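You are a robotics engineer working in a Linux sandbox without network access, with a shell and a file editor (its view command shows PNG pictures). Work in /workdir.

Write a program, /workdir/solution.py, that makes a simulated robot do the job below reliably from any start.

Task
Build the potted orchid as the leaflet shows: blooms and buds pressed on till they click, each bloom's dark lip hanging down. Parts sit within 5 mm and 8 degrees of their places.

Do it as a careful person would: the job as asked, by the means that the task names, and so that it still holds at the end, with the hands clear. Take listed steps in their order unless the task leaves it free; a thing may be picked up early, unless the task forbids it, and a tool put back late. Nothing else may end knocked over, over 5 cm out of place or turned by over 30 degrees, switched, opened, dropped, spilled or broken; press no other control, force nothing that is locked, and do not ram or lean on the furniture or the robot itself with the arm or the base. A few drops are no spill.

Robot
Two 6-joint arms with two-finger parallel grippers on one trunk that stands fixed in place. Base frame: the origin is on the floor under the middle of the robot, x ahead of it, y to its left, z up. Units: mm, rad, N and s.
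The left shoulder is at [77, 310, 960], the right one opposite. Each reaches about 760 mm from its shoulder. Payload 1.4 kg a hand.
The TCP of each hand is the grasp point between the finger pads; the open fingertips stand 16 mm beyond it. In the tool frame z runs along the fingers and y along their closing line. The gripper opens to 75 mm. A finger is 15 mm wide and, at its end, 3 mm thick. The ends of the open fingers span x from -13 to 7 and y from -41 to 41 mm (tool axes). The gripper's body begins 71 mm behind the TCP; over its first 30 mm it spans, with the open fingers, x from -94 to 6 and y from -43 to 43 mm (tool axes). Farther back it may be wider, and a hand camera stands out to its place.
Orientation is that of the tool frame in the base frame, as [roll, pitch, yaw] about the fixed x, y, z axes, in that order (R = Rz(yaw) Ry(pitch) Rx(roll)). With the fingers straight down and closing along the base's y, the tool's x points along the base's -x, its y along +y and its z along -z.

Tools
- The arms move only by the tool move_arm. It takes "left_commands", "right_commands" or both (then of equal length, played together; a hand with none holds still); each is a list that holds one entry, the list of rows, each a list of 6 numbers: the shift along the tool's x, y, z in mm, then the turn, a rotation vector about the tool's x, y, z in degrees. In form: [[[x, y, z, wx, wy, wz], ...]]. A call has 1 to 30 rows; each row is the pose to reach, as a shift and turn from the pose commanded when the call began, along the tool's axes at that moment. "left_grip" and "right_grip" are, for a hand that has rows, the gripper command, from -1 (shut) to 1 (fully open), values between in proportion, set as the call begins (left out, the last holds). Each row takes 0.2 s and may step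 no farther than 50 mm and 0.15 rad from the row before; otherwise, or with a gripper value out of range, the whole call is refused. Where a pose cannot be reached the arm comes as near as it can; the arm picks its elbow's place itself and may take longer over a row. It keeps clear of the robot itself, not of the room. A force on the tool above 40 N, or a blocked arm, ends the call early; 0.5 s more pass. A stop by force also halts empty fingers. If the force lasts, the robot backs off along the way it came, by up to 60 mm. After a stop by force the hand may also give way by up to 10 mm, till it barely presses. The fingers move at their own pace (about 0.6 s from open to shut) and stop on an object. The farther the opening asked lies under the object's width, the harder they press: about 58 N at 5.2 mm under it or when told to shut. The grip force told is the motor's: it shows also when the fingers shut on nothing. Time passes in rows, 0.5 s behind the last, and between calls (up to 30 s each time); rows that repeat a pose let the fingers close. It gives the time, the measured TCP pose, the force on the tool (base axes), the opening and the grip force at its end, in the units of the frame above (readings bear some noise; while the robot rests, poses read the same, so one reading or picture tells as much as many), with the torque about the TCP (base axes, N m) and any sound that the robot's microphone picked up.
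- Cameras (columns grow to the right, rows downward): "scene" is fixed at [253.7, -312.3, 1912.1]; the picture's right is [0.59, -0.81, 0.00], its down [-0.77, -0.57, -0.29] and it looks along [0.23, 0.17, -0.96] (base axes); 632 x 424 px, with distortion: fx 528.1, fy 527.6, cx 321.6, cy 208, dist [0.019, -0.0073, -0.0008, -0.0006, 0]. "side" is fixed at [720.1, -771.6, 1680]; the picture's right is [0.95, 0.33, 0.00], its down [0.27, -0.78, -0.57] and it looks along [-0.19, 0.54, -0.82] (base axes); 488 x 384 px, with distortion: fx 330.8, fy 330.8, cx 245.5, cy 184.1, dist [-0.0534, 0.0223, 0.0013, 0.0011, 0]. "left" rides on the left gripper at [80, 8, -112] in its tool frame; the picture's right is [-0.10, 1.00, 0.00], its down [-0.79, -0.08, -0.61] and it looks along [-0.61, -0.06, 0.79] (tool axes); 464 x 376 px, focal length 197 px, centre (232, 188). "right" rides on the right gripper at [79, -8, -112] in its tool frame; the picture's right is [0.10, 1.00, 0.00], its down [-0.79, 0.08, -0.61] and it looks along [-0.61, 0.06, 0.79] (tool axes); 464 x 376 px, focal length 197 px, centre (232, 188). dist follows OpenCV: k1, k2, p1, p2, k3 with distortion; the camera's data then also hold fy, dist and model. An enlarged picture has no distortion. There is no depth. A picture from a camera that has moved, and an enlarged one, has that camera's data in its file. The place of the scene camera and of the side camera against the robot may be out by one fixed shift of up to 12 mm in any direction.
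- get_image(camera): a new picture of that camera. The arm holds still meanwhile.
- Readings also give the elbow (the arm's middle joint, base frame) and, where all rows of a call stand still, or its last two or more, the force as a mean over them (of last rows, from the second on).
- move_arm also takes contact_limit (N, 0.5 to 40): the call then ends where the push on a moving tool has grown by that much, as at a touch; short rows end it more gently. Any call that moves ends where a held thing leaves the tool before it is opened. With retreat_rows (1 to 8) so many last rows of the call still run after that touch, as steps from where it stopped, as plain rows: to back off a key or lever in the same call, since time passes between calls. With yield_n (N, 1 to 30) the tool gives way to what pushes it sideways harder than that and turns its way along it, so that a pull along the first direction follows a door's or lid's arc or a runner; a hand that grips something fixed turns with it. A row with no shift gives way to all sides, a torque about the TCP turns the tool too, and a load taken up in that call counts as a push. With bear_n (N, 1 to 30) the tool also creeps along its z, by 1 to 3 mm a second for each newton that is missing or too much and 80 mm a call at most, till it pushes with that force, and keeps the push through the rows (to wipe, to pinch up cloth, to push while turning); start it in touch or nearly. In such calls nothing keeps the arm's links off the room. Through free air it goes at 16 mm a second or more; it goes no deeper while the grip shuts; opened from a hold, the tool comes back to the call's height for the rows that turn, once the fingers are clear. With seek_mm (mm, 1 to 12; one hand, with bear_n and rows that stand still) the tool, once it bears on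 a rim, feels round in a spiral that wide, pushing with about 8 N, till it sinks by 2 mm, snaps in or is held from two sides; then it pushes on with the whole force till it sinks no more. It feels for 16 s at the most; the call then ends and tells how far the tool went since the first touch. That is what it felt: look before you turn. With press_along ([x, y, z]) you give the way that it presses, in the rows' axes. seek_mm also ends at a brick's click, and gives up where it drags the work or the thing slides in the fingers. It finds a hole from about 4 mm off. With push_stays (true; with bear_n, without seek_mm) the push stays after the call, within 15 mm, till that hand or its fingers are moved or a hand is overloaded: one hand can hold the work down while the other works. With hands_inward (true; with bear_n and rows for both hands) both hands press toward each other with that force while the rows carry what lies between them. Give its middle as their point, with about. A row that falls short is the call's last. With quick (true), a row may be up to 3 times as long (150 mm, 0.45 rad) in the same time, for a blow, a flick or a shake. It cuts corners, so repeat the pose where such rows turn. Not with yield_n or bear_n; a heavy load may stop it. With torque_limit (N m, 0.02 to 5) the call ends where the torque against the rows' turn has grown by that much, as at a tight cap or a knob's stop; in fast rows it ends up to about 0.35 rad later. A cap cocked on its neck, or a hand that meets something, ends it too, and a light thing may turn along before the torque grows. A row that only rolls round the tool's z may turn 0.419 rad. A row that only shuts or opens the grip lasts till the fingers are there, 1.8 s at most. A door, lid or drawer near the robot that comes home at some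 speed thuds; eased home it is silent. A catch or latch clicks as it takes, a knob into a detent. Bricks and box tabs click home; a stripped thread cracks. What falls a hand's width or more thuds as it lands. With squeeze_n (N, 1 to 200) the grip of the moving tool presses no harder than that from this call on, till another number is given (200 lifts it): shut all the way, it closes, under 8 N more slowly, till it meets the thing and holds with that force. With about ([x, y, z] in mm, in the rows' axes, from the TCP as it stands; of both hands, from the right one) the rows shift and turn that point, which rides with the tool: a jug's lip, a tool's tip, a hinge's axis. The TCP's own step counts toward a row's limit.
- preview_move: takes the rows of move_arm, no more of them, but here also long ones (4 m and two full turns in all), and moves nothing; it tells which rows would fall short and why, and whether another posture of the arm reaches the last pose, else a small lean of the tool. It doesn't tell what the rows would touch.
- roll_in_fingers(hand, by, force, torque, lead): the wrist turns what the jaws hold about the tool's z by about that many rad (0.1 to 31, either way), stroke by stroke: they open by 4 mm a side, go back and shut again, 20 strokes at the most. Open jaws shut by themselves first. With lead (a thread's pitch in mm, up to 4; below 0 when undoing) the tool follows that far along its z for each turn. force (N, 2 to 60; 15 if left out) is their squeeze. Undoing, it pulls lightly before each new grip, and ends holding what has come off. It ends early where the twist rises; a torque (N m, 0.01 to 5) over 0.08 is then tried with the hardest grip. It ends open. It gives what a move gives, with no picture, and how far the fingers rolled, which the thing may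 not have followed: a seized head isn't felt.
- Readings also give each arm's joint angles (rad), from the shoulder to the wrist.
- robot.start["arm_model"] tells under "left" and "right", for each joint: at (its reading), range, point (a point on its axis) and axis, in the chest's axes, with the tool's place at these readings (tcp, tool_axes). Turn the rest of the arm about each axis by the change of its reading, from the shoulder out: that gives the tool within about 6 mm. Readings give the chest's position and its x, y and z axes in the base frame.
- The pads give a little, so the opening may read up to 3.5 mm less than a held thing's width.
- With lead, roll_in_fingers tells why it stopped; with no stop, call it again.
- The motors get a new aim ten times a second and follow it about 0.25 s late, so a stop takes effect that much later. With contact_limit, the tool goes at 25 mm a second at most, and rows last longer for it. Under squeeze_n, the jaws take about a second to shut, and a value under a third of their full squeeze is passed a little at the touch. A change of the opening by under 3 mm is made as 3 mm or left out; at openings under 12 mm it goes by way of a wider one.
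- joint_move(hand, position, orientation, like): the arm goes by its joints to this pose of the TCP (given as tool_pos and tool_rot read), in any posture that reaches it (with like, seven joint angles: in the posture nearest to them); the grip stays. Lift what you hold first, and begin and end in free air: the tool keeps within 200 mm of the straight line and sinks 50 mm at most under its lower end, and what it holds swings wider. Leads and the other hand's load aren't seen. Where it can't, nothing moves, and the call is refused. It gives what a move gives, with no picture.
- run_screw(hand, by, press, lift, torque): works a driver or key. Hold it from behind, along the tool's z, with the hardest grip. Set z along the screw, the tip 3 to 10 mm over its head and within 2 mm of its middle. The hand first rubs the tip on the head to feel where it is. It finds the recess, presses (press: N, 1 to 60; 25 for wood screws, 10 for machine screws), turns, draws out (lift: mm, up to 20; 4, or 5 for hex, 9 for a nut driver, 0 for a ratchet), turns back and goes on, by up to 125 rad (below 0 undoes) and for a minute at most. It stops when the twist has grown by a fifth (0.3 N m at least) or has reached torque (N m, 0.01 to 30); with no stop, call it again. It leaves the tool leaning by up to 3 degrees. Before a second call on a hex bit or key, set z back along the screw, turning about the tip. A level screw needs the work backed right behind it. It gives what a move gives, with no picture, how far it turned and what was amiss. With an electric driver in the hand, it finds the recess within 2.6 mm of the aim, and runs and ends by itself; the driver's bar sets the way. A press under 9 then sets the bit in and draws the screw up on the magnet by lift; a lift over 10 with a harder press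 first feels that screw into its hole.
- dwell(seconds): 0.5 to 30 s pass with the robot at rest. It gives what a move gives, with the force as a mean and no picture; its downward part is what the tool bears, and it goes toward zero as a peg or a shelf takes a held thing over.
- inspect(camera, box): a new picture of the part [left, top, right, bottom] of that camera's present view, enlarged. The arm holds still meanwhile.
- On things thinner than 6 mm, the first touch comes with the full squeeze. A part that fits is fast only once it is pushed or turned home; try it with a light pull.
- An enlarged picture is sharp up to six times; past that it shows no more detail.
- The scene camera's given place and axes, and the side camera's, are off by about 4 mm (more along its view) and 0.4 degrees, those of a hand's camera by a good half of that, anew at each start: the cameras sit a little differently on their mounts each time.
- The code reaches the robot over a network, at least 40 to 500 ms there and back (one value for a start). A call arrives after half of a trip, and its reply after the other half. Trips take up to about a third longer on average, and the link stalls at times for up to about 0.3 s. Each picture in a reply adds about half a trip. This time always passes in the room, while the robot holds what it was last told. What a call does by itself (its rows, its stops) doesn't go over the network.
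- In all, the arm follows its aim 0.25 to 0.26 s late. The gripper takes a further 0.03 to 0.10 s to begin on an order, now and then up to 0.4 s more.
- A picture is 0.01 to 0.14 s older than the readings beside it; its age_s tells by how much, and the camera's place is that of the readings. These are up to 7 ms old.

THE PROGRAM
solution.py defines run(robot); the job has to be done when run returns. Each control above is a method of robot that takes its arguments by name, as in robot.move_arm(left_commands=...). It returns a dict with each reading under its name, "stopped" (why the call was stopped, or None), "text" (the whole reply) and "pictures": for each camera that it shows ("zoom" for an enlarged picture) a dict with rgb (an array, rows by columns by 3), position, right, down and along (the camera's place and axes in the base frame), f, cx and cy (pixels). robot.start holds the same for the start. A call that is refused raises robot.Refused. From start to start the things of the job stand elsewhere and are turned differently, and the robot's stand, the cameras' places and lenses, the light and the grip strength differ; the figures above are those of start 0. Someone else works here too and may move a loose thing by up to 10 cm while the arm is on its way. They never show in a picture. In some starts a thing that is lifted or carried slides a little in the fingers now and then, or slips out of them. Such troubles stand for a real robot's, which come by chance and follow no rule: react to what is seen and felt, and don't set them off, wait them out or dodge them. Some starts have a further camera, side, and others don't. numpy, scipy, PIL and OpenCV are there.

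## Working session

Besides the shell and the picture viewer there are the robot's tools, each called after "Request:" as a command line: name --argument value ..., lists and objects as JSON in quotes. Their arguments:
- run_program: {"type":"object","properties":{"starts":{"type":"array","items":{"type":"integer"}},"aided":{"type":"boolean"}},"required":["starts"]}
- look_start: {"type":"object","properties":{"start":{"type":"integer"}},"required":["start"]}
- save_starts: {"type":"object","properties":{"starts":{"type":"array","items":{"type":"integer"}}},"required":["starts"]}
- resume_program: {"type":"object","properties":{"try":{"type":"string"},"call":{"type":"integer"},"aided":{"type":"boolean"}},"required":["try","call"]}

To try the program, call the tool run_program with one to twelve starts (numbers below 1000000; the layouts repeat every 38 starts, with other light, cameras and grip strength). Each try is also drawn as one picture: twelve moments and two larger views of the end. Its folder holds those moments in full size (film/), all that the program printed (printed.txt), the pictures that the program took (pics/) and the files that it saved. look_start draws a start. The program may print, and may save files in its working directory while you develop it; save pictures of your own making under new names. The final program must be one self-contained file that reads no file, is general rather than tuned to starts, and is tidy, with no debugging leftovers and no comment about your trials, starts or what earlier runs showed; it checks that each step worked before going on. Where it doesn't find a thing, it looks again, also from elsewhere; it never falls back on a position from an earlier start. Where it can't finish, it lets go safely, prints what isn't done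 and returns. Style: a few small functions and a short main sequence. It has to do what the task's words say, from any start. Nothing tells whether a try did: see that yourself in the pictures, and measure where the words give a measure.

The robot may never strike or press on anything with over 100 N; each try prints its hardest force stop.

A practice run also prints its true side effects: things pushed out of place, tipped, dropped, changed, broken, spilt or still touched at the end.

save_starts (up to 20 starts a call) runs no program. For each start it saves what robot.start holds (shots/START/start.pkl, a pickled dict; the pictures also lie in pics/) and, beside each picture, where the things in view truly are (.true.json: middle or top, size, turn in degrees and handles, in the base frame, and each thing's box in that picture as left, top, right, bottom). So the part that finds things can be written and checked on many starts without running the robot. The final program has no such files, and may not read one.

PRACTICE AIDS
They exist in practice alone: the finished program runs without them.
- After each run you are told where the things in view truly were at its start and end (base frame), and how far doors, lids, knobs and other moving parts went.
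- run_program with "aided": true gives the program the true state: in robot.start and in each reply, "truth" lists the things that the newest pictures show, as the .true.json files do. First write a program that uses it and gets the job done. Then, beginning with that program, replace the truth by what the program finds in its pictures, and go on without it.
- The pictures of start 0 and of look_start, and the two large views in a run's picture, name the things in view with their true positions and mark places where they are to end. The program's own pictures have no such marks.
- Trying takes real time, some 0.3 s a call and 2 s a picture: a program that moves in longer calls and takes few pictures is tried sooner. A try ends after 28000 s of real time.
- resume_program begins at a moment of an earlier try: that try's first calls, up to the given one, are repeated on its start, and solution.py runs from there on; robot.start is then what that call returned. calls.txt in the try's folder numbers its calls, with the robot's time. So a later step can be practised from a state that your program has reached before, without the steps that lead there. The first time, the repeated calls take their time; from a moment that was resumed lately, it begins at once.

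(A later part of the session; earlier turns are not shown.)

```bash
cd /workdir; cat dev/src/i_look.py dev/src/k_main.py
```

```text
# ---------------------------------------------------------------- looking closely

SURE, SEEN, GLIMPSED = 0.7, 0.42, 0.34  # shares of a thing's outline that a picture has to bear out; least before the dark soil
STAND_OFF = 70.0
PIVOTS = (Y, -15), (Y, 15), (Y, -32), (Y, 32), (X, -20), (X, 20)  # ways in which a thing may have turned between the pads


def coarse(view, factor):
    small = copy.copy(view)
    size = (view.shape[1] // factor, view.shape[0] // factor)
    whole = np.s_[:size[1] * factor, :size[0] * factor]
    small.rgb = cv2.resize(view.rgb[whole], size, interpolation=cv2.INTER_AREA)
    small.depth = cv2.resize(view.depth[whole], size, interpolation=cv2.INTER_NEAREST)
    small.f, small.centre, small.shape = view.f / factor, (view.centre + 0.5) / factor - 0.5, size[::-1]
    small.maps, small.blur = {}, 0.5
    return small


def refine(estimates):
    """Fit from coarse to fine."""
    sharp = [e.views for e in estimates]
    for e in estimates:
        e.views = [coarse(view, int(np.clip(round(view.scale(apply(e.T, e.model.middle)) / 1.6), 1, 6))) for view in e.views]
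    fit(estimates, (10, 7, 4))
    moved = [view.camera for view in estimates[0].views]
    for e, views in zip(estimates, sharp):
        e.views = views
    return fit(estimates, (8, 5, 4, 3), moved)


def sighted_pose(cell, views, thing):
    """A thing's pose shifted to where some views show it together with all that sits on it."""
    axes = np.concatenate([view.camera[:3, :2].T for view in views])
    shifts = np.concatenate([sighted_shift(view, cell.shapes(thing)) for view in views])
    return shift(*np.linalg.solve(axes.T @ axes + 0.05 * np.eye(3), axes.T @ shifts)) @ thing.T


def other_guesses(cell, views, thing):
    """Poses worth trying for a thing that isn't quite where it was expected."""
    view = cell.masked(views[0], thing)
    T = slide(view, thing.model, thing.T, 25)
    rolled = [T @ turn(Z, roll) for roll in range(30, 360, 30) if thing.kind == "bloom"]
    if isinstance(thing.parent, Arm):
        return [T] + rolled + [slide(view, thing.model, thing.parent.T @ pivoted(*pivot) @ thing.local, 18) for pivot in PIVOTS]
    if thing.kind in STEMS and thing.parent:
        outward = np.sign(STEMS[thing.kind][-1, 0])
        swung = [thing.T @ turn(Y, outward * yaw) @ turn(X, -tilt) for yaw, tilt in ((3.5, 0), (-3.5, 0), (1, 2), (-1, -2), (4, 3))]
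        return [T, sighted_pose(cell, views, thing)] + swung
    if not thing.loose:
        return [T, sighted_pose(cell, views, thing)] + rolled
    slid = apply(T, thing.model.middle)
    resting = guesses(view, [thing.kind], thing.middle, 30)[:4] if thing.kind not in STEMS else []
    return ([shift(*view.at_height(view.project(slid), thing.middle[2]) - slid) @ T]
            + [along_sight(view, kind, U, cell.things) for _, kind, U in resting])


def locate(cell, things, views, least=SEEN):
    """Set the poses of things, bases first, from some views; tell whether they show them. The pot may be hidden by what sits in it."""
    found = refine(cell.estimates(things, views))
    if min(e.share for e in found) < SURE:
        starts = []
        for thing, first in zip(things, found):
            poses = other_guesses(cell, views, thing) if first.share < SURE else []
            others = [refine(cell.estimates([thing], views, [T]))[0] for T in poses]
            starts.append(max([first] + others, key=lambda e: e.share + 0.08 * (e is first)))
        if starts != found:
            found = refine(cell.estimates(things, views, [e.T for e in starts]))
    seen = [e for thing, e in zip(things, found) if e.share > (GLIMPSED if things[0].kind == "pot" and isinstance(thing.parent, Arm) else least)]
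    for thing, e in zip(things, found):
        if any(e in (part, part.base) for part in seen):
            thing.T = e.T
    return all(e in seen or thing.kind == "pot" and len(things) > 1 for thing, e in zip(things, found))


def close_views(cell, arms, thing, point, radius):
    """Views that show things as the first arm has to reach them. A second camera tells how they lie to each other.

    As the arms don't quite agree, it takes its bearings from the first hand if that holds something, else from a thing.
    """
    first = arms[0]
    marks = [(gripper_model(first.width), first.T), *cell.shapes(first.held)] if first.held else cell.shapes(thing)
    views = [cell.photo(arm, point, radius, () if arm is first else marks) for arm in arms]
    for view, doubt in zip(views, (0.2, 2)):
        view.doubt = view.doubt * doubt
    return views


def look(cell, arms, things, point, radius):
    return locate(cell, things, close_views(cell, arms, things[0], point, radius))


def patches(cell, view, kind):
    """A view without the known things that look like a kind, and points on the lines of sight to what is left of its colour."""
    view, colour = view.copy(), MODELS[kind].colours[0]
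    for thing in cell.things:
        if thing.kind in ("bloom", "leaflet") or thing.kind in RESTS and kind != "bloom":
            view.hide(thing.model, thing.T, 4 * view.scale(thing.middle))
    return view, [point for area, point, _ in blobs(view, colour, cell.table)[:4] if area > SEARCH[colour][0] / 2]


def find_stray(cell, kind, views):
    """Add a thing that two views show where none is known, however it lies. Return it, if there is one."""
    (first, ones), (second, others) = (patches(cell, view, kind) for view in views)
    eyes, radius = [view.camera[:3, 3] for view in views], MODELS[kind].radius
    for one, other in itertools.product(ones, others):
        rays = unit([one - eyes[0], eyes[1] - other])
        lengths, miss = np.linalg.lstsq(rays.T, eyes[1] - eyes[0], rcond=None)[:2]
        thing = Thing(kind, shift(*eyes[0] + lengths[0] * rays[0] - MODELS[kind].middle))
        if miss.sum() < (radius / 2 + 3) ** 2 and -radius / 2 < thing.middle[2] - TABLE < 250:
            poses = [T for view in (first, second) for _, _, T in guesses(view, [kind], thing.middle, radius / 2 + 5, ANY_WAY)[:6]]
            found = max((refine(cell.estimates([thing], views, [T]))[0] for T in poses), key=lambda e: e.share)
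            thing.T, alike = found.T, [t for t in cell.things if t.model.colours == thing.model.colours]
            if found.share > 0.48 and all(np.linalg.norm(t.middle - thing.middle) > radius / 2 for t in alike):
                cell.things.append(thing)
                return thing
    return None


def examine(cell, arm, thing, P=None):
    """Locate a loose thing from aside and then from short of the tool pose P, or from above. Return it as it is found, if it is there."""
    space, focus = cell.space(), apply(P, 9 * Z) if thing.kind in STEMS and P is not None else thing.middle
    for ahead in 110, 180, 260:
        qs, sights = cell.viewpoints(arm, focus, (15, 0, ahead), space)
        if len(qs) > 3:
            break
    if not len(qs):
        raise Trouble(f"the {arm.side} camera can't get near a {thing.kind}")
    k = (sights[:, 2] if P is None else travel(qs, arm.joints(P)) + 1000 * (sights[:, 2] > -0.6)).argmin()
    end, sight = qs[k], sights[k]
    for last in () if P is None else [P @ shift(-8, 0, -STAND_OFF)]:
        if space.room(arm, last[None], arm.width)[0] > 10 and past_robot((last @ arm.mount)[:3, 3], focus):
            end, sight = arm.joints(last), unit(focus - (last @ arm.mount)[:3, 3])
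    cost = 0.3 * travel(qs, arm.q) + travel(qs, end) + 3000 * np.maximum(sights @ sight - 0.83, 0) + 2000 * np.maximum(sights[:, 2] + 0.6, 0)
    views = []
    for q in qs[cost.argmin()], end:
        cell.go(arm, q)
        views.insert(0, cell.photo(arm, focus, min(thing.model.radius + 18, 85)))
    if not locate(cell, [thing], views):
        cell.forget(thing)
        cell.missed.append(thing)
        thing = find_stray(cell, thing.kind, views)
    return thing


def visible(eyes, points, balls):
    """The share of the points that each eye sees past the balls."""
    rays = eyes[:, None] - points
    offsets = balls[:, :3] - points[:, None]
    along = np.einsum("epk,pbk->epb", unit(rays), offsets)
    blocked = (along > 6) & (along < np.linalg.norm(rays, axis=2)[..., None]) & (np.sum(offsets ** 2, 2) - along ** 2 < (balls[:, 3] + 1) ** 2)
    return 1 - blocked.any(2).mean(1)


def watch(cell, arm, points, axis, slant, elsewhere=False):
    """Bring a camera to where it sees some points past the other hand, at about that cosine to an axis. Tell if it got there."""
    worker, focus = cell.other(arm), points.mean(0)
    near = [t for t in cell.plant if np.linalg.norm(t.middle - focus) < t.model.radius + 80]
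    balls = np.concatenate([worker.balls(worker.q)[0]] + [thing_balls(t.model, t.T, 2.5) for t in near])
    greens = np.concatenate([thing_balls(t.model, t.T, 3) for t in cell.plant if t.kind != "bloom"])
    moves = [0 * Z, -35 * axis, -30 * axis - BACK_OFF * worker.T[:3, 2]] if worker.held else [0 * Z]
    space, options = cell.space(balls=np.concatenate([worker.balls(worker.q, load=worker.load)[0] + [*move, 0] for move in moves]), berth=18), []
    for ahead in (90, 170, 280):
        qs, sights = cell.viewpoints(arm, focus, (15, 0, ahead), space, 20)
        steep, alike, same = (np.abs(sights @ unit(v)) for v in (axis, focus - worker.eye[:3, 3], focus - arm.eye[:3, 3]))
        askew = 1 - (unit(sights - np.outer(sights @ axis, axis)) @ worker.T[:3, 1]) ** 2
        moved = 2 * same ** 8 if elsewhere else travel(qs, arm.q) / 1500
        options += zip(ahead / 250 + 3 * (steep - slant) ** 2 + alike ** 4 + askew ** 2 * bool(worker.held) + moved, qs)
    options = sorted(options, key=lambda option: option[0])[:240]
    if not options:
        return False
    cost, qs = (np.array(v) for v in zip(*options))
    eyes = (arm.kin.chain(qs)[0] @ arm.mount)[:, :3, 3]
    for weight, places, obstacles in (4, eyes, balls), (1.5, 3 * focus - 2 * eyes, greens):
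        cost -= weight * np.concatenate([visible(part, points, obstacles) for part in np.array_split(places, len(eyes) // 20 + 1)])
    for q in qs[np.argsort(cost)[:12:5]]:
        with contextlib.suppress(Trouble):
            cell.go(arm, q, yields=False)
            return True
    return False


def search(cell):
    """Fold the arms back and find anew what lies on the table. What isn't seen is taken to lie where it was."""
    unseen = None
    for which in range(len(PARKS)):
        for arm in cell.arms:
            cell.park(arm, which)
        if unseen is None:
            unseen = [t for t in cell.things if t.loose or t.kind in ("pot", "rack") and not cell.seated]
            cell.things = [t for t in cell.things if t not in unseen]
        cell.survey()
        if all(len(cell.all(kind)) == n for kind, n in COUNTS.items() if not unseen or kind not in FIXTURES):
            break
    for thing in unseen:
        alike = cell.all(thing.kind)
        if len(alike) < COUNTS[thing.kind] and all(np.linalg.norm(t.middle - thing.middle) > 30 for t in alike):
            cell.things.append(thing)


def look_down(cell, spot, shunned=Z):
    """A wide view of a spot on the table, from above but not along a shunned line of sight; None if no camera gets there."""
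    arm = cell.nearer(spot)
    qs, sights = cell.viewpoints(arm, spot, (70, 0, 230), cell.space(), 30)
    if not len(qs):
        return None
    cost = sights[:, 2] + 5 * np.maximum(sights @ shunned - 0.87, 0) + travel(qs, arm.q) / 5000 + cell.rng.random(len(qs)) / 5
    cell.go(arm, qs[cost.argmin()])
    return cell.photo(arm, spot, 130)


def sweep(cell, kind):
    """Look over the table with the hands' cameras, from the pot outward, until loose things of a kind turn up."""
    if cell.fruitless.count(kind) > 2:
        raise Trouble(f"no {kind} has turned up")
    spots = box(cell.table[0, 0] + np.array([80, 250, 420]), np.linspace(cell.table[0, 1] + 90, cell.table[1, 1] - 90, 7), [TABLE])
    for view in filter(None, (look_down(cell, spot) for spot in spots[np.argsort(np.linalg.norm(spots - cell.pot.middle, axis=1))])):
        find_things(view.copy(), cell.things, cell.table)
        for point in patches(cell, view, kind)[1][:2]:
            if not cell.loose(kind) and (second := look_down(cell, point, unit(point - view.camera[:3, 3]))):
                find_stray(cell, kind, [second, view])
        if cell.loose(kind):
            return cell.loose(kind)
    cell.fruitless.append(kind)
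    raise Trouble(f"no {kind} is left on the table")


# ---------------------------------------------------------------- the job

def prepare(cell):
    for arm in cell.arms:
        arm.follow(paced([arm.q, PARKS[0]]))
    search(cell)


def askew(seat, along, degrees):
    return degrees > 7.5 or along > 3.5 and seat.base == "pot"


def build_step(cell, seat):
    """Put a part into its seat, and see to it till it is home and straight."""
    arms = [] if seat in cell.seated else put_in(cell, bring(cell, seat), seat)
    for effort in range(5):
        thing, offset = cell.seated[seat], check_seat(cell, arms, seat)
        if offset is None and not thing.clicked:
            cell.forget(thing)
            raise Trouble(f"the {seat.kind} isn't in its seat")
        if offset and askew(seat, *offset):
            arms = regrip(cell, seat)
        elif seat.base != "pot" and not thing.clicked and (effort < 2 or offset[0] > 1.2):
            arms = pinch(cell, seat, thing, effort)
        else:
            cell.done.add(seat)
            return
    raise Trouble(f"the {seat.kind} doesn't sit right")


def build(cell):
    """Do the steps that are still open, in the leaflet's order. Of the long leaves, the one toward the table's middle comes first."""
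    for seat in (SEATS[1::-1] if cell.pot.T[1, 3] > 0 else SEATS[:2]) + SEATS[2:]:
        if seat not in cell.done and any(part.kind == seat.base for part in cell.plant):
            attempt(cell, build_step, seat)


def review(cell):
    """Look at every part once more; one that has shifted since it was put in counts as not done."""
    for seat in [seat for seat in SEATS if seat in cell.done]:
        offset = check_seat(cell, [], seat)
        if offset and askew(seat, *offset):
            cell.done.remove(seat)


def free_hands(cell):
    """Fold back the empty arms, and lay down what the others hold."""
    for arm in sorted(cell.arms, key=lambda arm: arm.held is not None):
        with contextlib.suppress(Trouble):
            if arm.held:
                check_hold(cell, arm)
                lay_down(cell, arm, find_spare_place(cell, arm))
            cell.park(arm)
    if any(arm.held for arm in cell.arms):
        raise Trouble("a hand finds no way to lay down what it holds")


def withdraw(cell):
    free_hands(cell)
    for arm in cell.arms:
        cell.park(arm)


def attempt(cell, step, *details, tries=8):
    """Do a step; if it goes wrong, see where things are now and start it afresh, another way. Tell whether it was done."""
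    for arm in cell.arms:
        arm.setbacks, arm.tried = [], []
    for i in range(tries):
        try:
            if i or any(arm.held for arm in cell.arms):
                free_hands(cell)
                search(cell)
            step(cell, *details)
            return True
        except (Trouble, ValueError, cell.robot.Refused) as trouble:
            print(f"{step.__name__}: {trouble}")
            for arm in cell.arms:
                arm.setbacks.append(arm.q)
    return False


def run(robot):
    cell = Cell(robot)
    if attempt(cell, prepare) and attempt(cell, calibrate):
        attempt(cell, place_pot, tries=12)
        attempt(cell, clear_away, tries=3)
        build(cell)
        attempt(cell, review, tries=2)
        build(cell)
    attempt(cell, withdraw)
    undone = [f"{seat.kind} on the {seat.base}" for seat in SEATS if seat not in cell.done]
    print("Not done: " + ", ".join(undone) if undone else "The orchid is built.")
```

```bash
cd /workdir; cat dev/src/j_hand.py
```

```text
# ---------------------------------------------------------------- taking things and laying them down

EMPTY = 2.0  # mm of opening under which the fingers hold nothing
GRIP_FORCES = {"bloom": 20, "bud": 25, "long leaf": 35, "short leaf": 35, "tall spike": 45, "short spike": 45}


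def come_in(arm, P):
    """Bring the fingers from their back-off to the tool pose P."""
    arm.approach(P @ shift(z=-20), -12 * P[:3, 2], 1.3, 10 * Z, 3)
    arm.enter(P, P[:3, 2])


def grasp(cell, arm, thing, k):
    """Shut the fingers on a thing with one of its grasps."""
    grasps = grasps_of(thing.kind)
    P = thing.T @ grasps.T[k]
    arm.grip(grasps.opening[k])
    cell.go(arm, arm.joints(P @ shift(z=-BACK_OFF)))
    come_in(arm, P)
    arm.tried.append((thing.kind, k))
    if gap(arm.T, P)[0] < 6:
        arm.grip(0, GRIP_FORCES[thing.kind])
    if arm.width < EMPTY or not -7 < arm.width - grasps.width[k] < 5:
        arm.grip(grasps.opening[k])
        arm.back_off(BACK_OFF)
        raise Trouble(f"the fingers missed a {thing.kind}")
    arm.take(thing)
    thing.local = shift(y=-apply(thing.local, apply(grasps.T[k], 9 * Z))[1]) @ thing.local


def check_hold(cell, arm):
    """See how the thing lies in the hand, or that it is gone."""
    thing, local = arm.held, arm.held.local
    if arm.width < EMPTY:
        arm.let_go(20)
        cell.forget(thing)
        raise Trouble(f"a {thing.kind} isn't in the hand")
    views = close_views(cell, [arm], thing, apply(arm.T, 12 * Z), min(thing.model.radius + 18, 70))
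    for pivot in 0, -70, 70, -140, 140:
        thing.local = pivoted(Y, pivot) @ local
        if locate(cell, [thing], views, 0.62 if pivot else SEEN):
            return
    thing.local = local


def comes_along(cell, arm, rack, foot):
    """Whether the rack has come up with a leaf that was lifted from a place in it."""
    views = [cell.photo(arm, foot, 110)]
    found = max((refine(cell.estimates([rack], views, [T]))[0] for T in (rack.T, shift(*LIFT) @ rack.T)), key=lambda e: e.share)
    return found.share > GLIMPSED and apply(found.T @ inv(rack.T), foot)[2] > foot[2] + 12


def lift(cell, arm):
    """Lift what a hand has grasped. A leaf that is wedged in the rack is lowered again and rocked free."""
    start, foot, t = arm.aim, arm.held.T[:3, 3], np.linspace(0, 1, 60)
    racks = [rack for rack in cell.all("rack") if "leaf" in arm.held.kind and ground([rack], foot[None])[0] > foot[2] + 8]
    for degrees in 0, 3, 4.5, 6:
        if degrees:
            rocked = [shift(*foot + (12 + 16 * s) * Z) @ turn(X, degrees * np.sin(6 * np.pi * s)) @ turn(Y, degrees * np.sin(10 * np.pi * s)) for s in t]
            arm.follow(arm.joints(np.array(rocked) @ shift(*-foot - 12 * Z) @ start))
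        arm.straight(shift(*LIFT) @ start, 5.0)
        if not any(comes_along(cell, arm, rack, foot) for rack in racks):
            return
        arm.straight(start)
    release(cell, arm)
    raise Trouble("a leaf is wedged in the rack")


def pick_up(cell, thing, goal, relayed=False):
    """Lift a thing with a grasp that suits a goal. Return the arm, or None if a close look shows that there is no such grasp."""
    kind, (cost, arm, k) = thing.kind, best_grasp(cell, thing, goal, relayed=relayed)
    if cost < np.inf:
        thing = examine(cell, arm, thing, thing.T @ grasps_of(kind).T[k])
        if not thing:
            raise Trouble(f"a {kind} isn't where it was")
        cost, arm, k = best_grasp(cell, thing, goal, [arm], relayed)
    if cost == np.inf:
        return None
    grasp(cell, arm, thing, k)
    lift(cell, arm)
    check_hold(cell, arm)
    return arm


def hand_over(cell, giver, goal):
    """Pass the held thing to the other hand, which takes it so that it can go to a goal. Return that arm."""
    thing, taker, grasps = giver.held, cell.other(giver), grasps_of(giver.held.kind)
    T, k = find_meeting(cell, giver, goal)
    cell.go(giver, giver.joints(T))
    check_hold(cell, giver)
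    cell.go(taker, taker.joints(thing.T @ grasps.T[k] @ shift(z=-BACK_OFF)))
    if not look(cell, [taker, giver], [thing], apply(thing.T @ grasps.T[k], 9 * Z), min(thing.model.radius + 18, 70)):
        raise Trouble(f"the {taker.side} camera doesn't see the {thing.kind} in the other hand")
    grasp(cell, taker, thing, k)
    giver.let_go(giver.width + 15, taker)
    giver.back_off(BACK_OFF)
    check_hold(cell, taker)
    return taker


def release(cell, arm, base=None):
    """Open as far as there is room, and draw back."""
    openings = np.maximum(arm.width + np.array([20, 16, 11]), 14)
    room = cell.space().clearance(carry(np.tile(arm.T, (3, 1, 1)), hand_balls(openings)), 2, False)
    arm.let_go(openings[room.argmax()], base)
    arm.back_off(BACK_OFF)


def lay_down(cell, arm, T):
    """Lay the held thing down at a pose, or as near above it as the hand can go."""
    cell.go(arm, arm.joints(shift(*LIFT) @ T @ inv(arm.held.local)))
    check_hold(cell, arm)
    P = T @ inv(arm.held.local)
    balls = carry(P[None], hand_balls(arm.width + 12))[0]
    sunk = (ground(cell.things, balls[:, :3]) + balls[:, 3] - balls[:, 2]).max()
    arm.enter(shift(z=max(sunk, 0) + 0.5) @ P, -Z)
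    release(cell, arm)


def rake(cell, thing):
    """Draw a thing that no hand reaches nearer with the tang of a long leaf, and see where it has got to."""
    hooks = hook_poses(cell, thing)
    arm = fetch(cell, "long leaf", Station(hooks, 50 * hooks[0, :3, 0], cell.space()))
    start, end = longest_stroke(cell, arm, hooks)
    cell.go(arm, arm.joints(shift(*LIFT) @ start @ inv(arm.held.local)))
    check_hold(cell, arm)
    for T in shift(*LIFT) @ start, start, end, shift(*LIFT) @ end @ shift(-5):
        arm.straight(T @ inv(arm.held.local), 3.0)
    thing.T = end @ inv(start) @ thing.T
    lay_down(cell, arm, find_spare_place(cell, arm))
    search(cell)


def move_aside(cell, thing, stopover):
    """Lay a thing down at a stopover. If none was found, look closely, and rake in what can't be grasped. Tell whether to go on."""
    if stopover is None:
        planned = best_grasp(cell, thing, None)[0] < np.inf
        thing = examine(cell, cell.nearer(thing.middle), thing)
        if not thing or best_grasp(cell, thing, None)[0] < np.inf:
            return not (thing and planned)
        if thing.kind not in FLOWERS or not cell.loose("long leaf"):
            return False
        rake(cell, thing)
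    elif arm := pick_up(cell, thing, stopover):
        lay_down(cell, arm, stopover.poses[0])
    return True


def fetch(cell, kind, goal):
    """Take a loose thing of a kind so that it can go to a goal, and return the arm."""
    for detours in range(5):
        thing, way = choose_way(cell, cell.loose(kind) or sweep(cell, kind), goal, DETOUR * (1 + 2 * detours))
        if way not in (DIRECT, RELAYED):
            if not move_aside(cell, thing, way):
                raise Trouble(f"no hand gets hold of a {kind}")
        elif arm := pick_up(cell, thing, goal, way is RELAYED):
            return hand_over(cell, arm, goal) if way is RELAYED else arm
    raise Trouble(f"no grasp takes a {kind} to its place")


# ---------------------------------------------------------------- moving the pot

FLAT = 40  # degrees of tilt from which a hand's camera is too low to see the soil between the fingers
POT_GRIPS = [(turn(Z, yaw) @ shift(max(tilt - 30, 0) / 5, 0, SOIL - np.interp(tilt, (35, 70), (5, 1))) @ turn(Y, 180 - tilt) @ shift(-1, 0, -15),
              53.5 if yaw % 180 else 65.5, tilt)  # fingertips in two opposite slots, their opening and their tilt
             for yaw in range(0, 360, 90) for tilt in (-5, 5, 15, 25, 35, 45, 52, 58, 64, 70)]


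def clear_away(cell, track=np.zeros((0, 3))):
    """Move aside what lies in the pot's track or would be out of reach beside it; without a track, beside the plant."""
    plant, last, stuck = finished_plant(cell.place if len(track) else cell.pot.T), {seat.kind: i for i, seat in enumerate(SEATS)}, []

    def hinders(thing):
        later = cell.space(without=[thing, cell.pot], more=plant[:1 if len(track) else last[thing.kind] + 1])
        return in_track(thing, track) or easiest(cell.arms, thing.kind, Station(thing.T, LIFT, later)) == np.inf

    for _ in range(14):
        thing = next(filter(hinders, sorted((t for t in cell.things if t.loose and t not in stuck), key=lambda t: t.middle[0])), None)
        if thing is None:
            break
        future = plant[:last[thing.kind] + 1]
        if not move_aside(cell, thing, find_stopover(cell, thing, seat_station(cell, SEATS[last[thing.kind]], future), track, future)[1]):
            stuck.append(thing)
    if any(t.loose and in_track(t, track) for t in cell.things):
        raise Trouble("something stays in the pot's way")


def choose_pot_grip(cell, path):
    """The arm, grip and opening that take the pot farthest along a path, and that part of the path. A flat hand takes it a short way only."""
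    space, options = cell.space(without=[cell.pot]), []
    for arm in cell.arms:
        for grip, opening, tilt in POT_GRIPS:
            poses = np.r_[[shift(z=30) @ cell.pot.T, cell.pot.T], path[:14] if tilt > FLAT else path] @ grip
            margin = np.where(space.room(arm, poses, opening) > 8, arm.kin.inverse(poses)[1], 0)
            n = np.r_[margin > 0.06, False].argmin()
            options.append((n + margin[:n].min(initial=1) - max(tilt - FLAT, 0) / 50, arm, grip, opening, path[:max(n - 2, 0)]))
    _, arm, grip, opening, stretch = max(options, key=lambda option: option[0])
    if not len(stretch):
        raise Trouble("no hand can move the pot")
    return arm, grip, opening, stretch


def sight_soil(cell, arm, anew=False):
    """Locate the pot, from where the camera is or from a place nearby that is above the soil."""
    soil = apply(cell.pot.T, SOIL * Z)
    if anew:
        qs, sights = cell.viewpoints(arm, soil, (15, 0, 120), cell.space())
        cell.go(arm, qs[(travel(qs, arm.q) + 3000 * np.maximum(sights[:, 2] + 0.6, 0)).argmin()])
    if not look(cell, [arm], [cell.pot], soil, 70):
        raise Trouble("the pot isn't where it was")


def drag_pot(cell, path):
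    """Hook the fingertips into two slots, and slide the pot along a path as far as that grip allows."""
    pot = cell.pot
    arm, grip, opening, path = choose_pot_grip(cell, path)
    flat = angle(grip[:3, 2], -Z) > FLAT
    cell.park(cell.other(arm))
    arm.grip(opening)
    cell.go(arm, arm.joints(shift(z=28) @ pot.T @ grip))
    if flat:
        sight_soil(cell, arm, True)
        cell.go(arm, arm.joints(shift(z=28) @ pot.T @ grip))
    for height in 14, 9:
        if not flat:
            sight_soil(cell, arm)
        arm.approach(shift(z=height) @ pot.T @ grip, 10 * Z, 0.8, 15 * Z, 3)
    try:
        arm.enter(shift(z=-4 * flat) @ pot.T @ grip, -Z)
        arm.grip(0, 40)
        if abs(arm.width - opening + 3.5) > 2.5:
            raise Trouble("the fingertips missed the pot's slots")
        held = inv(arm.T) @ pot.T
        arm.follow(arm.joints(shift(z=pot.T[2, 3] - TABLE + 2 - 6 * flat) @ path @ inv(held)))
        pot.T = upright(arm.T @ held, 7)
        for _ in range(0 if flat else 5):
            sight_soil(cell, arm)
            held, behind = inv(arm.T) @ pot.T, twist(inv(pot.T) @ path[-1]) * [1, 1, 0, 0, 0, 1]
            if np.hypot(*behind[:2]) < 3 and abs(behind[5]) < 0.025:
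                break
            arm.straight(pot.T @ untwist(0.9 * behind) @ inv(pot.T) @ arm.aim, 3.0)
            pot.T = upright(arm.T @ held, 7)
    finally:
        arm.straight(arm.T)
        arm.grip(opening)
        arm.straight(shift(z=35) @ arm.aim, 5.0)
    sight_soil(cell, arm, flat)


def place_pot(cell):
    """Bring the pot to where both hands can work on the whole plant."""
    if cell.place is None:
        cell.place = choose_pot_place(cell)
    track = pot_track(cell.pot.T, cell.place)
    shoved = [rack for rack in cell.all("rack") if (ground([rack], track) > TABLE).any()]
    ahead = [points[ground(shoved, points) == TABLE] for points in (rack.skin - SHOVE * X for rack in shoved)]
    clear_away(cell, np.concatenate([track, *ahead]))
    for _ in range(7):
        if np.less(gap(upright(cell.pot.T), cell.place), (7, 3)).all():
            break
        drag_pot(cell, pot_path(upright(cell.pot.T), cell.place))
    else:
        raise Trouble("the pot doesn't get to its place")
    if shoved:
        search(cell)


# ---------------------------------------------------------------- putting parts in

def mouth(seat, base):
    """The frame at which a part first meets its seat; z is the way out."""
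    return base.T @ shift(*seat.T[:3, 3] + seat.depth * Z)


def watch_seat(cell, arm, seat, elsewhere=False):
    M = mouth(seat, cell.one(seat.base))
    heights, slant = ([4, 22], 0.6) if seat.base == "pot" else ([-6, 7], 0.15)
    return watch(cell, arm, apply(M, box([-4, 4], [-4, 4], heights)), M[:3, 2], slant, elsewhere)


def bring_pot_along(pot, spike, before):
    """Put a change of a spike's pose in the pot down to the pot, as far as the play in its slot doesn't explain it."""
    T, root, yaw = spike.T, SPIKE_DEPTH * Y, np.degrees(np.arctan2(-spike.local[1, 2], -spike.local[0, 2]))
    turned = pot.T @ turn(Z, yaw - np.clip(yaw, -4.5, 4.5))
    pot.T = shift(*apply(T, root) - apply(turned @ before, root)) @ turned
    spike.T = T


def sight_seat(cell, arms, seat, thing):
    """Locate a part and what takes it; tell whether both are seen."""
    base = cell.one(seat.base)
    if base is cell.pot:
        return look(cell, arms, [base, thing], (mouth(seat, base)[:3, 3] + thing.T[:3, 3]) / 2 + 12 * Z, 75)
    before = base.local
    seen = look(cell, arms, [base, thing], (mouth(seat, base)[:3, 3] + thing.middle) / 2, 48)
    bring_pot_along(cell.pot, base, before)
    return seen


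def sight_held(cell, arms, seat):
    """Locate the held part and what takes it; the other camera moves if it has to."""
    for second_try in False, True:
        if (not second_try or watch_seat(cell, arms[-1], seat, True)) and sight_seat(cell, arms, seat, arms[0].held):
            return
    raise Trouble(f"the {seat.kind} isn't seen at its seat")


def choose_variant(cell, arm, seat, goal):
    """The way round in which the held part goes into its seat most easily, or None if it lies badly in the hand."""
    base, space, to_tool = cell.one(seat.base), cell.space(), inv(arm.held.local)
    poses = [base.T @ shift(z=height) @ seat.variants @ to_tool for height in (seat.slack, seat.depth + HOVER)]
    room = np.minimum(*[space.room(arm, T, arm.width + 11, enough=8) for T in poses])
    cost = np.minimum(strain(arm, poses[0]), 2) + np.minimum(goal.crowding(arm, goal.poses @ to_tool, np.full(len(room), arm.width + 10)), 4)
    merit = np.where(room > -3, room - 2 * cost - travel(arm.kin.inverse(poses[1])[0], arm.q) / 400, -np.inf)
    return seat.variants[merit.argmax()] if room.max() > -3 else None


def nearest_variant(seat, thing, base):
    return min(seat.variants, key=lambda variant: gap(base.T @ variant, thing.T)[1])


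def trial_pose(base, variant, misses):
    """A part's seated pose; after misses, one that is a little aside, each time another way."""
    return base.T @ shift(*turn(Z, 137 * misses)[:3, 0] * min(0.4 * misses, 1.6)) @ variant


def off_the_table(cell, arm, P, inside_by):
    """A tool pose, turned about the pads if the hand's camera would come down on the table: the deeper the held part is in, the farther."""
    poses = P @ np.array([pivoted(Y, degrees) for degrees in np.arange(0, 3 + 2.5 * max(inside_by, 0), 2)])
    room = Space(cell.table, [t for t in cell.things if t.kind in FIXTURES]).clearance(carry(poses, BODY_BALLS), 4)
    if room.max() < -3:
        raise Trouble(f"the {arm.held.kind} has turned too far in the hand")
    return poses[room.argmax()]


def work_in(cell, arms, seat, variant):
    """Work the held part into its seat by short pushes, looking after each. Where it catches, aim off against its drift."""
    arm, thing, base, firm = arms[0], arms[0].held, cell.one(seat.base), seat.base == "pot"
    last, stuck, pushes, misses, hindered, hover, drift = np.inf, 0, 0, 0, 0, 5 if firm else 2, np.zeros(3)
    for _ in range(36):
        across, along, degrees = seat.offset(thing, base)
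        stuck, last, inside_by = stuck + 1 if along > last - 0.7 else 0, along, seat.depth - along
        way, goal, to_tool = base.T[:3, 2], trial_pose(base, variant, misses), inv(thing.local)
        aside = np.cross(way, np.cross(thing.T[:3, 3] - goal[:3, 3], way))
        astray = np.linalg.norm(aside)
        if along < seat.slack and across < (5 if firm else 3) and degrees < 4.5 + stuck or inside_by > 15 and stuck > 2:
            return
        if firm and inside_by > 5.5 and across < 5:
            goal[:3, 3] = apply(thing.T, variant[2, :3] * inside_by / 2) - way * (inside_by / 2 + min(along + 3, 14))
            arm.wiggle(off_the_table(cell, arm, goal @ to_tool, inside_by), -way, 1.2, min(3.0 * stuck + 2, 12))
        elif pushes < (5 if firm and inside_by > 1.5 else 3) and inside_by > -4 - hover and astray < (3 if pushes else 1.5 + 0.5 * firm) and degrees < 4 + pushes:
            step = 4.5 + (0 if firm else 1.5 * pushes) - min(inside_by, 0)
            force = min(4.0 * pushes, 12) if firm and inside_by > -0.7 else 0
            goal = shift(*way * max(along - step, -1 - 2 * stuck) - drift * (inside_by < 1.5)) @ goal
            arm.wiggle(off_the_table(cell, arm, goal @ to_tool, inside_by), -way, 1.2 + 0.3 * pushes, force)
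            pushes += 1
        else:
            if pushes and inside_by < 1.5 and astray > 2:
                drift = drift + aside * (0.7 if seat.kind in STEMS else 0.25)
            misses, pushes, last = misses + (pushes > 0), 0, np.inf
            if inside_by > -1:
                arm.relax()
                arm.straight(shift(*way * (inside_by + 12) + (0 if firm else aside / max(astray / 2, 1))) @ arm.aim, 2.5)
            else:
                goal = shift(*way * (seat.depth + hover)) @ trial_pose(base, variant, misses)
                hindered += arm.approach(goal @ to_tool, 10 * way, 0.7 + 0.6 * firm, thing.local[:3, 3], 3) > 3 + firm
        if hindered > 3 or misses > 6:
            break
        sight_held(cell, arms, seat)
    raise Trouble(f"the {seat.kind} doesn't go in")


def ease_off(cell, arms, seat, rest):
    """Let a spike that was pushed back come forward to its rest pose, with the held part still deep on its peg."""
    arm, spike = arms[0], cell.one(seat.base)
    for _ in range(5):
        bent = (inv(spike.T @ seat.T) @ rest @ seat.T)[2, 3]
        if bent < 2 or seat.offset(arm.held, spike)[1] > 3.1:
            break
        arm.straight(shift(*spike.T[:3, 2] * np.clip(bent / 2, 1.5, 3)) @ arm.aim, 0.6)
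        sight_held(cell, arms, seat)
    if (along := seat.offset(arm.held, spike)[1]) > 3.5:
        arm.straight(shift(*spike.T[:3, 2] * (2.5 - along)) @ arm.aim, 0.6)


def press_home(cell, arms, seat, rest):
    """Pinch the held part on with the other hand. Failing that, leave it so that the spike doesn't fling it off when it is let go."""
    thing = arms[0].held
    for effort in range(4):
        with contextlib.suppress(Trouble):
            pinch(cell, seat, thing, effort)
        if thing.clicked:
            return
        if not effort:
            ease_off(cell, arms, seat, rest)
    arms[0].slacken()


def bring(cell, seat):
    """Fetch a part and hold it before its seat. Return the arm."""
    goal = seat_station(cell, seat, cell.plant)
    arm = fetch(cell, seat.kind, goal)
    if choose_variant(cell, arm, seat, goal) is None:
        arm = hand_over(cell, arm, goal)
    variant = choose_variant(cell, arm, seat, goal)
    if variant is None:
        raise Trouble(f"the {seat.kind} lies badly in the hand")
    cell.go(arm, arm.joints(cell.one(seat.base).T @ shift(z=seat.depth + HOVER) @ variant @ inv(arm.held.local)))
    return arm


def put_in(cell, arm, seat):
    """Work the part that a hand holds at its seat in while the other camera watches, press it home and let go. Return the arms that see it."""
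    thing, base, helper = arm.held, cell.one(seat.base), cell.other(arm)
    arms, variant = [arm, helper], nearest_variant(seat, thing, base)
    try:
        if not watch_seat(cell, helper, seat):
            raise Trouble(f"the {helper.side} camera can't watch the {seat.kind} go in")
        sight_held(cell, arms, seat)
        rest = base.T
        work_in(cell, arms, seat, variant)
        if seat.base != "pot":
            press_home(cell, arms, seat, rest)
    except Trouble:
        arm.straight(shift(*base.T[:3, 2] * max(seat.depth + HOVER - seat.offset(thing, base)[1], 0)) @ arm.aim)
        raise
    arm.relax()
    release(cell, arm, base)
    thing.local[:2, 3] = seat.T[:2, 3]
    if thing.clicked:
        thing.local = variant.copy()
    cell.seated[seat] = thing
    return arms if base is cell.pot else [arm]


def check_seat(cell, arms, seat):
    """How far a part is out of its seat (along, degrees), seen from where some cameras are or else from elsewhere; None if it isn't there."""
    thing = cell.seated[seat]
    nearest = min(cell.arms, key=lambda arm: np.linalg.norm(arm.eye[:3, 3] - thing.middle))
    for arm, elsewhere in (None, False), (nearest, False), (cell.other(nearest), False), (nearest, True):
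        if (watch_seat(cell, arm, seat, elsewhere) if arm else arms) and sight_seat(cell, [arm] if arm else arms, seat, thing):
            across, along, degrees = seat.offset(thing, thing.parent)
            if across < 5 and along < seat.depth:
                return along, degrees
        thing.local = nearest_variant(seat, thing, thing.parent)
    return None


def regrip(cell, seat):
    """Take hold of a part that sits askew or short, and work it in again."""
    thing = cell.seated[seat]
    cost, arm, k = best_grasp(cell, thing, None)
    if cost == np.inf:
        raise Trouble(f"no hand gets at the {seat.kind} in its seat")
    grasp(cell, arm, thing, k)
    del cell.seated[seat]
    return put_in(cell, arm, seat)


def aim_pinch(cell, arm, seat, thing, P):
    """A tool pose at a peg, set right by a look. While the other hand holds the part, its own view of things is kept."""
    spike, holder, known = cell.one(seat.base), thing.parent, [(part, part.local) for part in cell.things]
    on_spike = inv(spike.T) @ P
    thing.attach(spike)
    sight_seat(cell, [arm], seat, thing)
    P, thing.parent = spike.T @ on_spike, holder
    for part, local in known if holder is not spike else ():
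        part.local = local
    return P


def pinch(cell, seat, thing, effort=0):
    """Squeeze a bloom or bud onto its peg, harder and harder till it clicks; the other hand may still hold it. Return the arm."""
    spike, opening, free = cell.one(seat.base), pinch_opening(seat.kind), [arm for arm in cell.arms if not arm.held]
    space = cell.space() if thing.parent is spike else cell.space(balls=thing.parent.balls(thing.parent.q)[0], berth=0)
    poses, cost = clear_pinches(cell.table, seat.kind, spike.T @ seat.T, [t for t in cell.plant if t is not thing])
    cost, arm, k = cheapest(free, lambda arm: rank_pinches(arm, seat.kind, poses, cost + effort * cell.rng.random(len(cost)), space))
    if cost == np.inf:
        raise Trouble(f"no hand gets to pinch the {seat.kind}")
    arm.setbacks.append(arm.joints(poses[k]))
    arm.grip(opening)
    cell.go(arm, arm.joints(poses[k] @ shift(z=-BACK_OFF)))
    start, arm.heard = arm.aim, ""
    try:
        come_in(arm, aim_pinch(cell, arm, seat, thing, poses[k]))
        for force in 34, 45, 58:
            if not thing.clicked:
                arm.grip(0, force)
                thing.clicked = "snap" in arm.heard
    finally:
        arm.grip(opening)
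        arm.straight(start, 7.0)
    return [arm]
```

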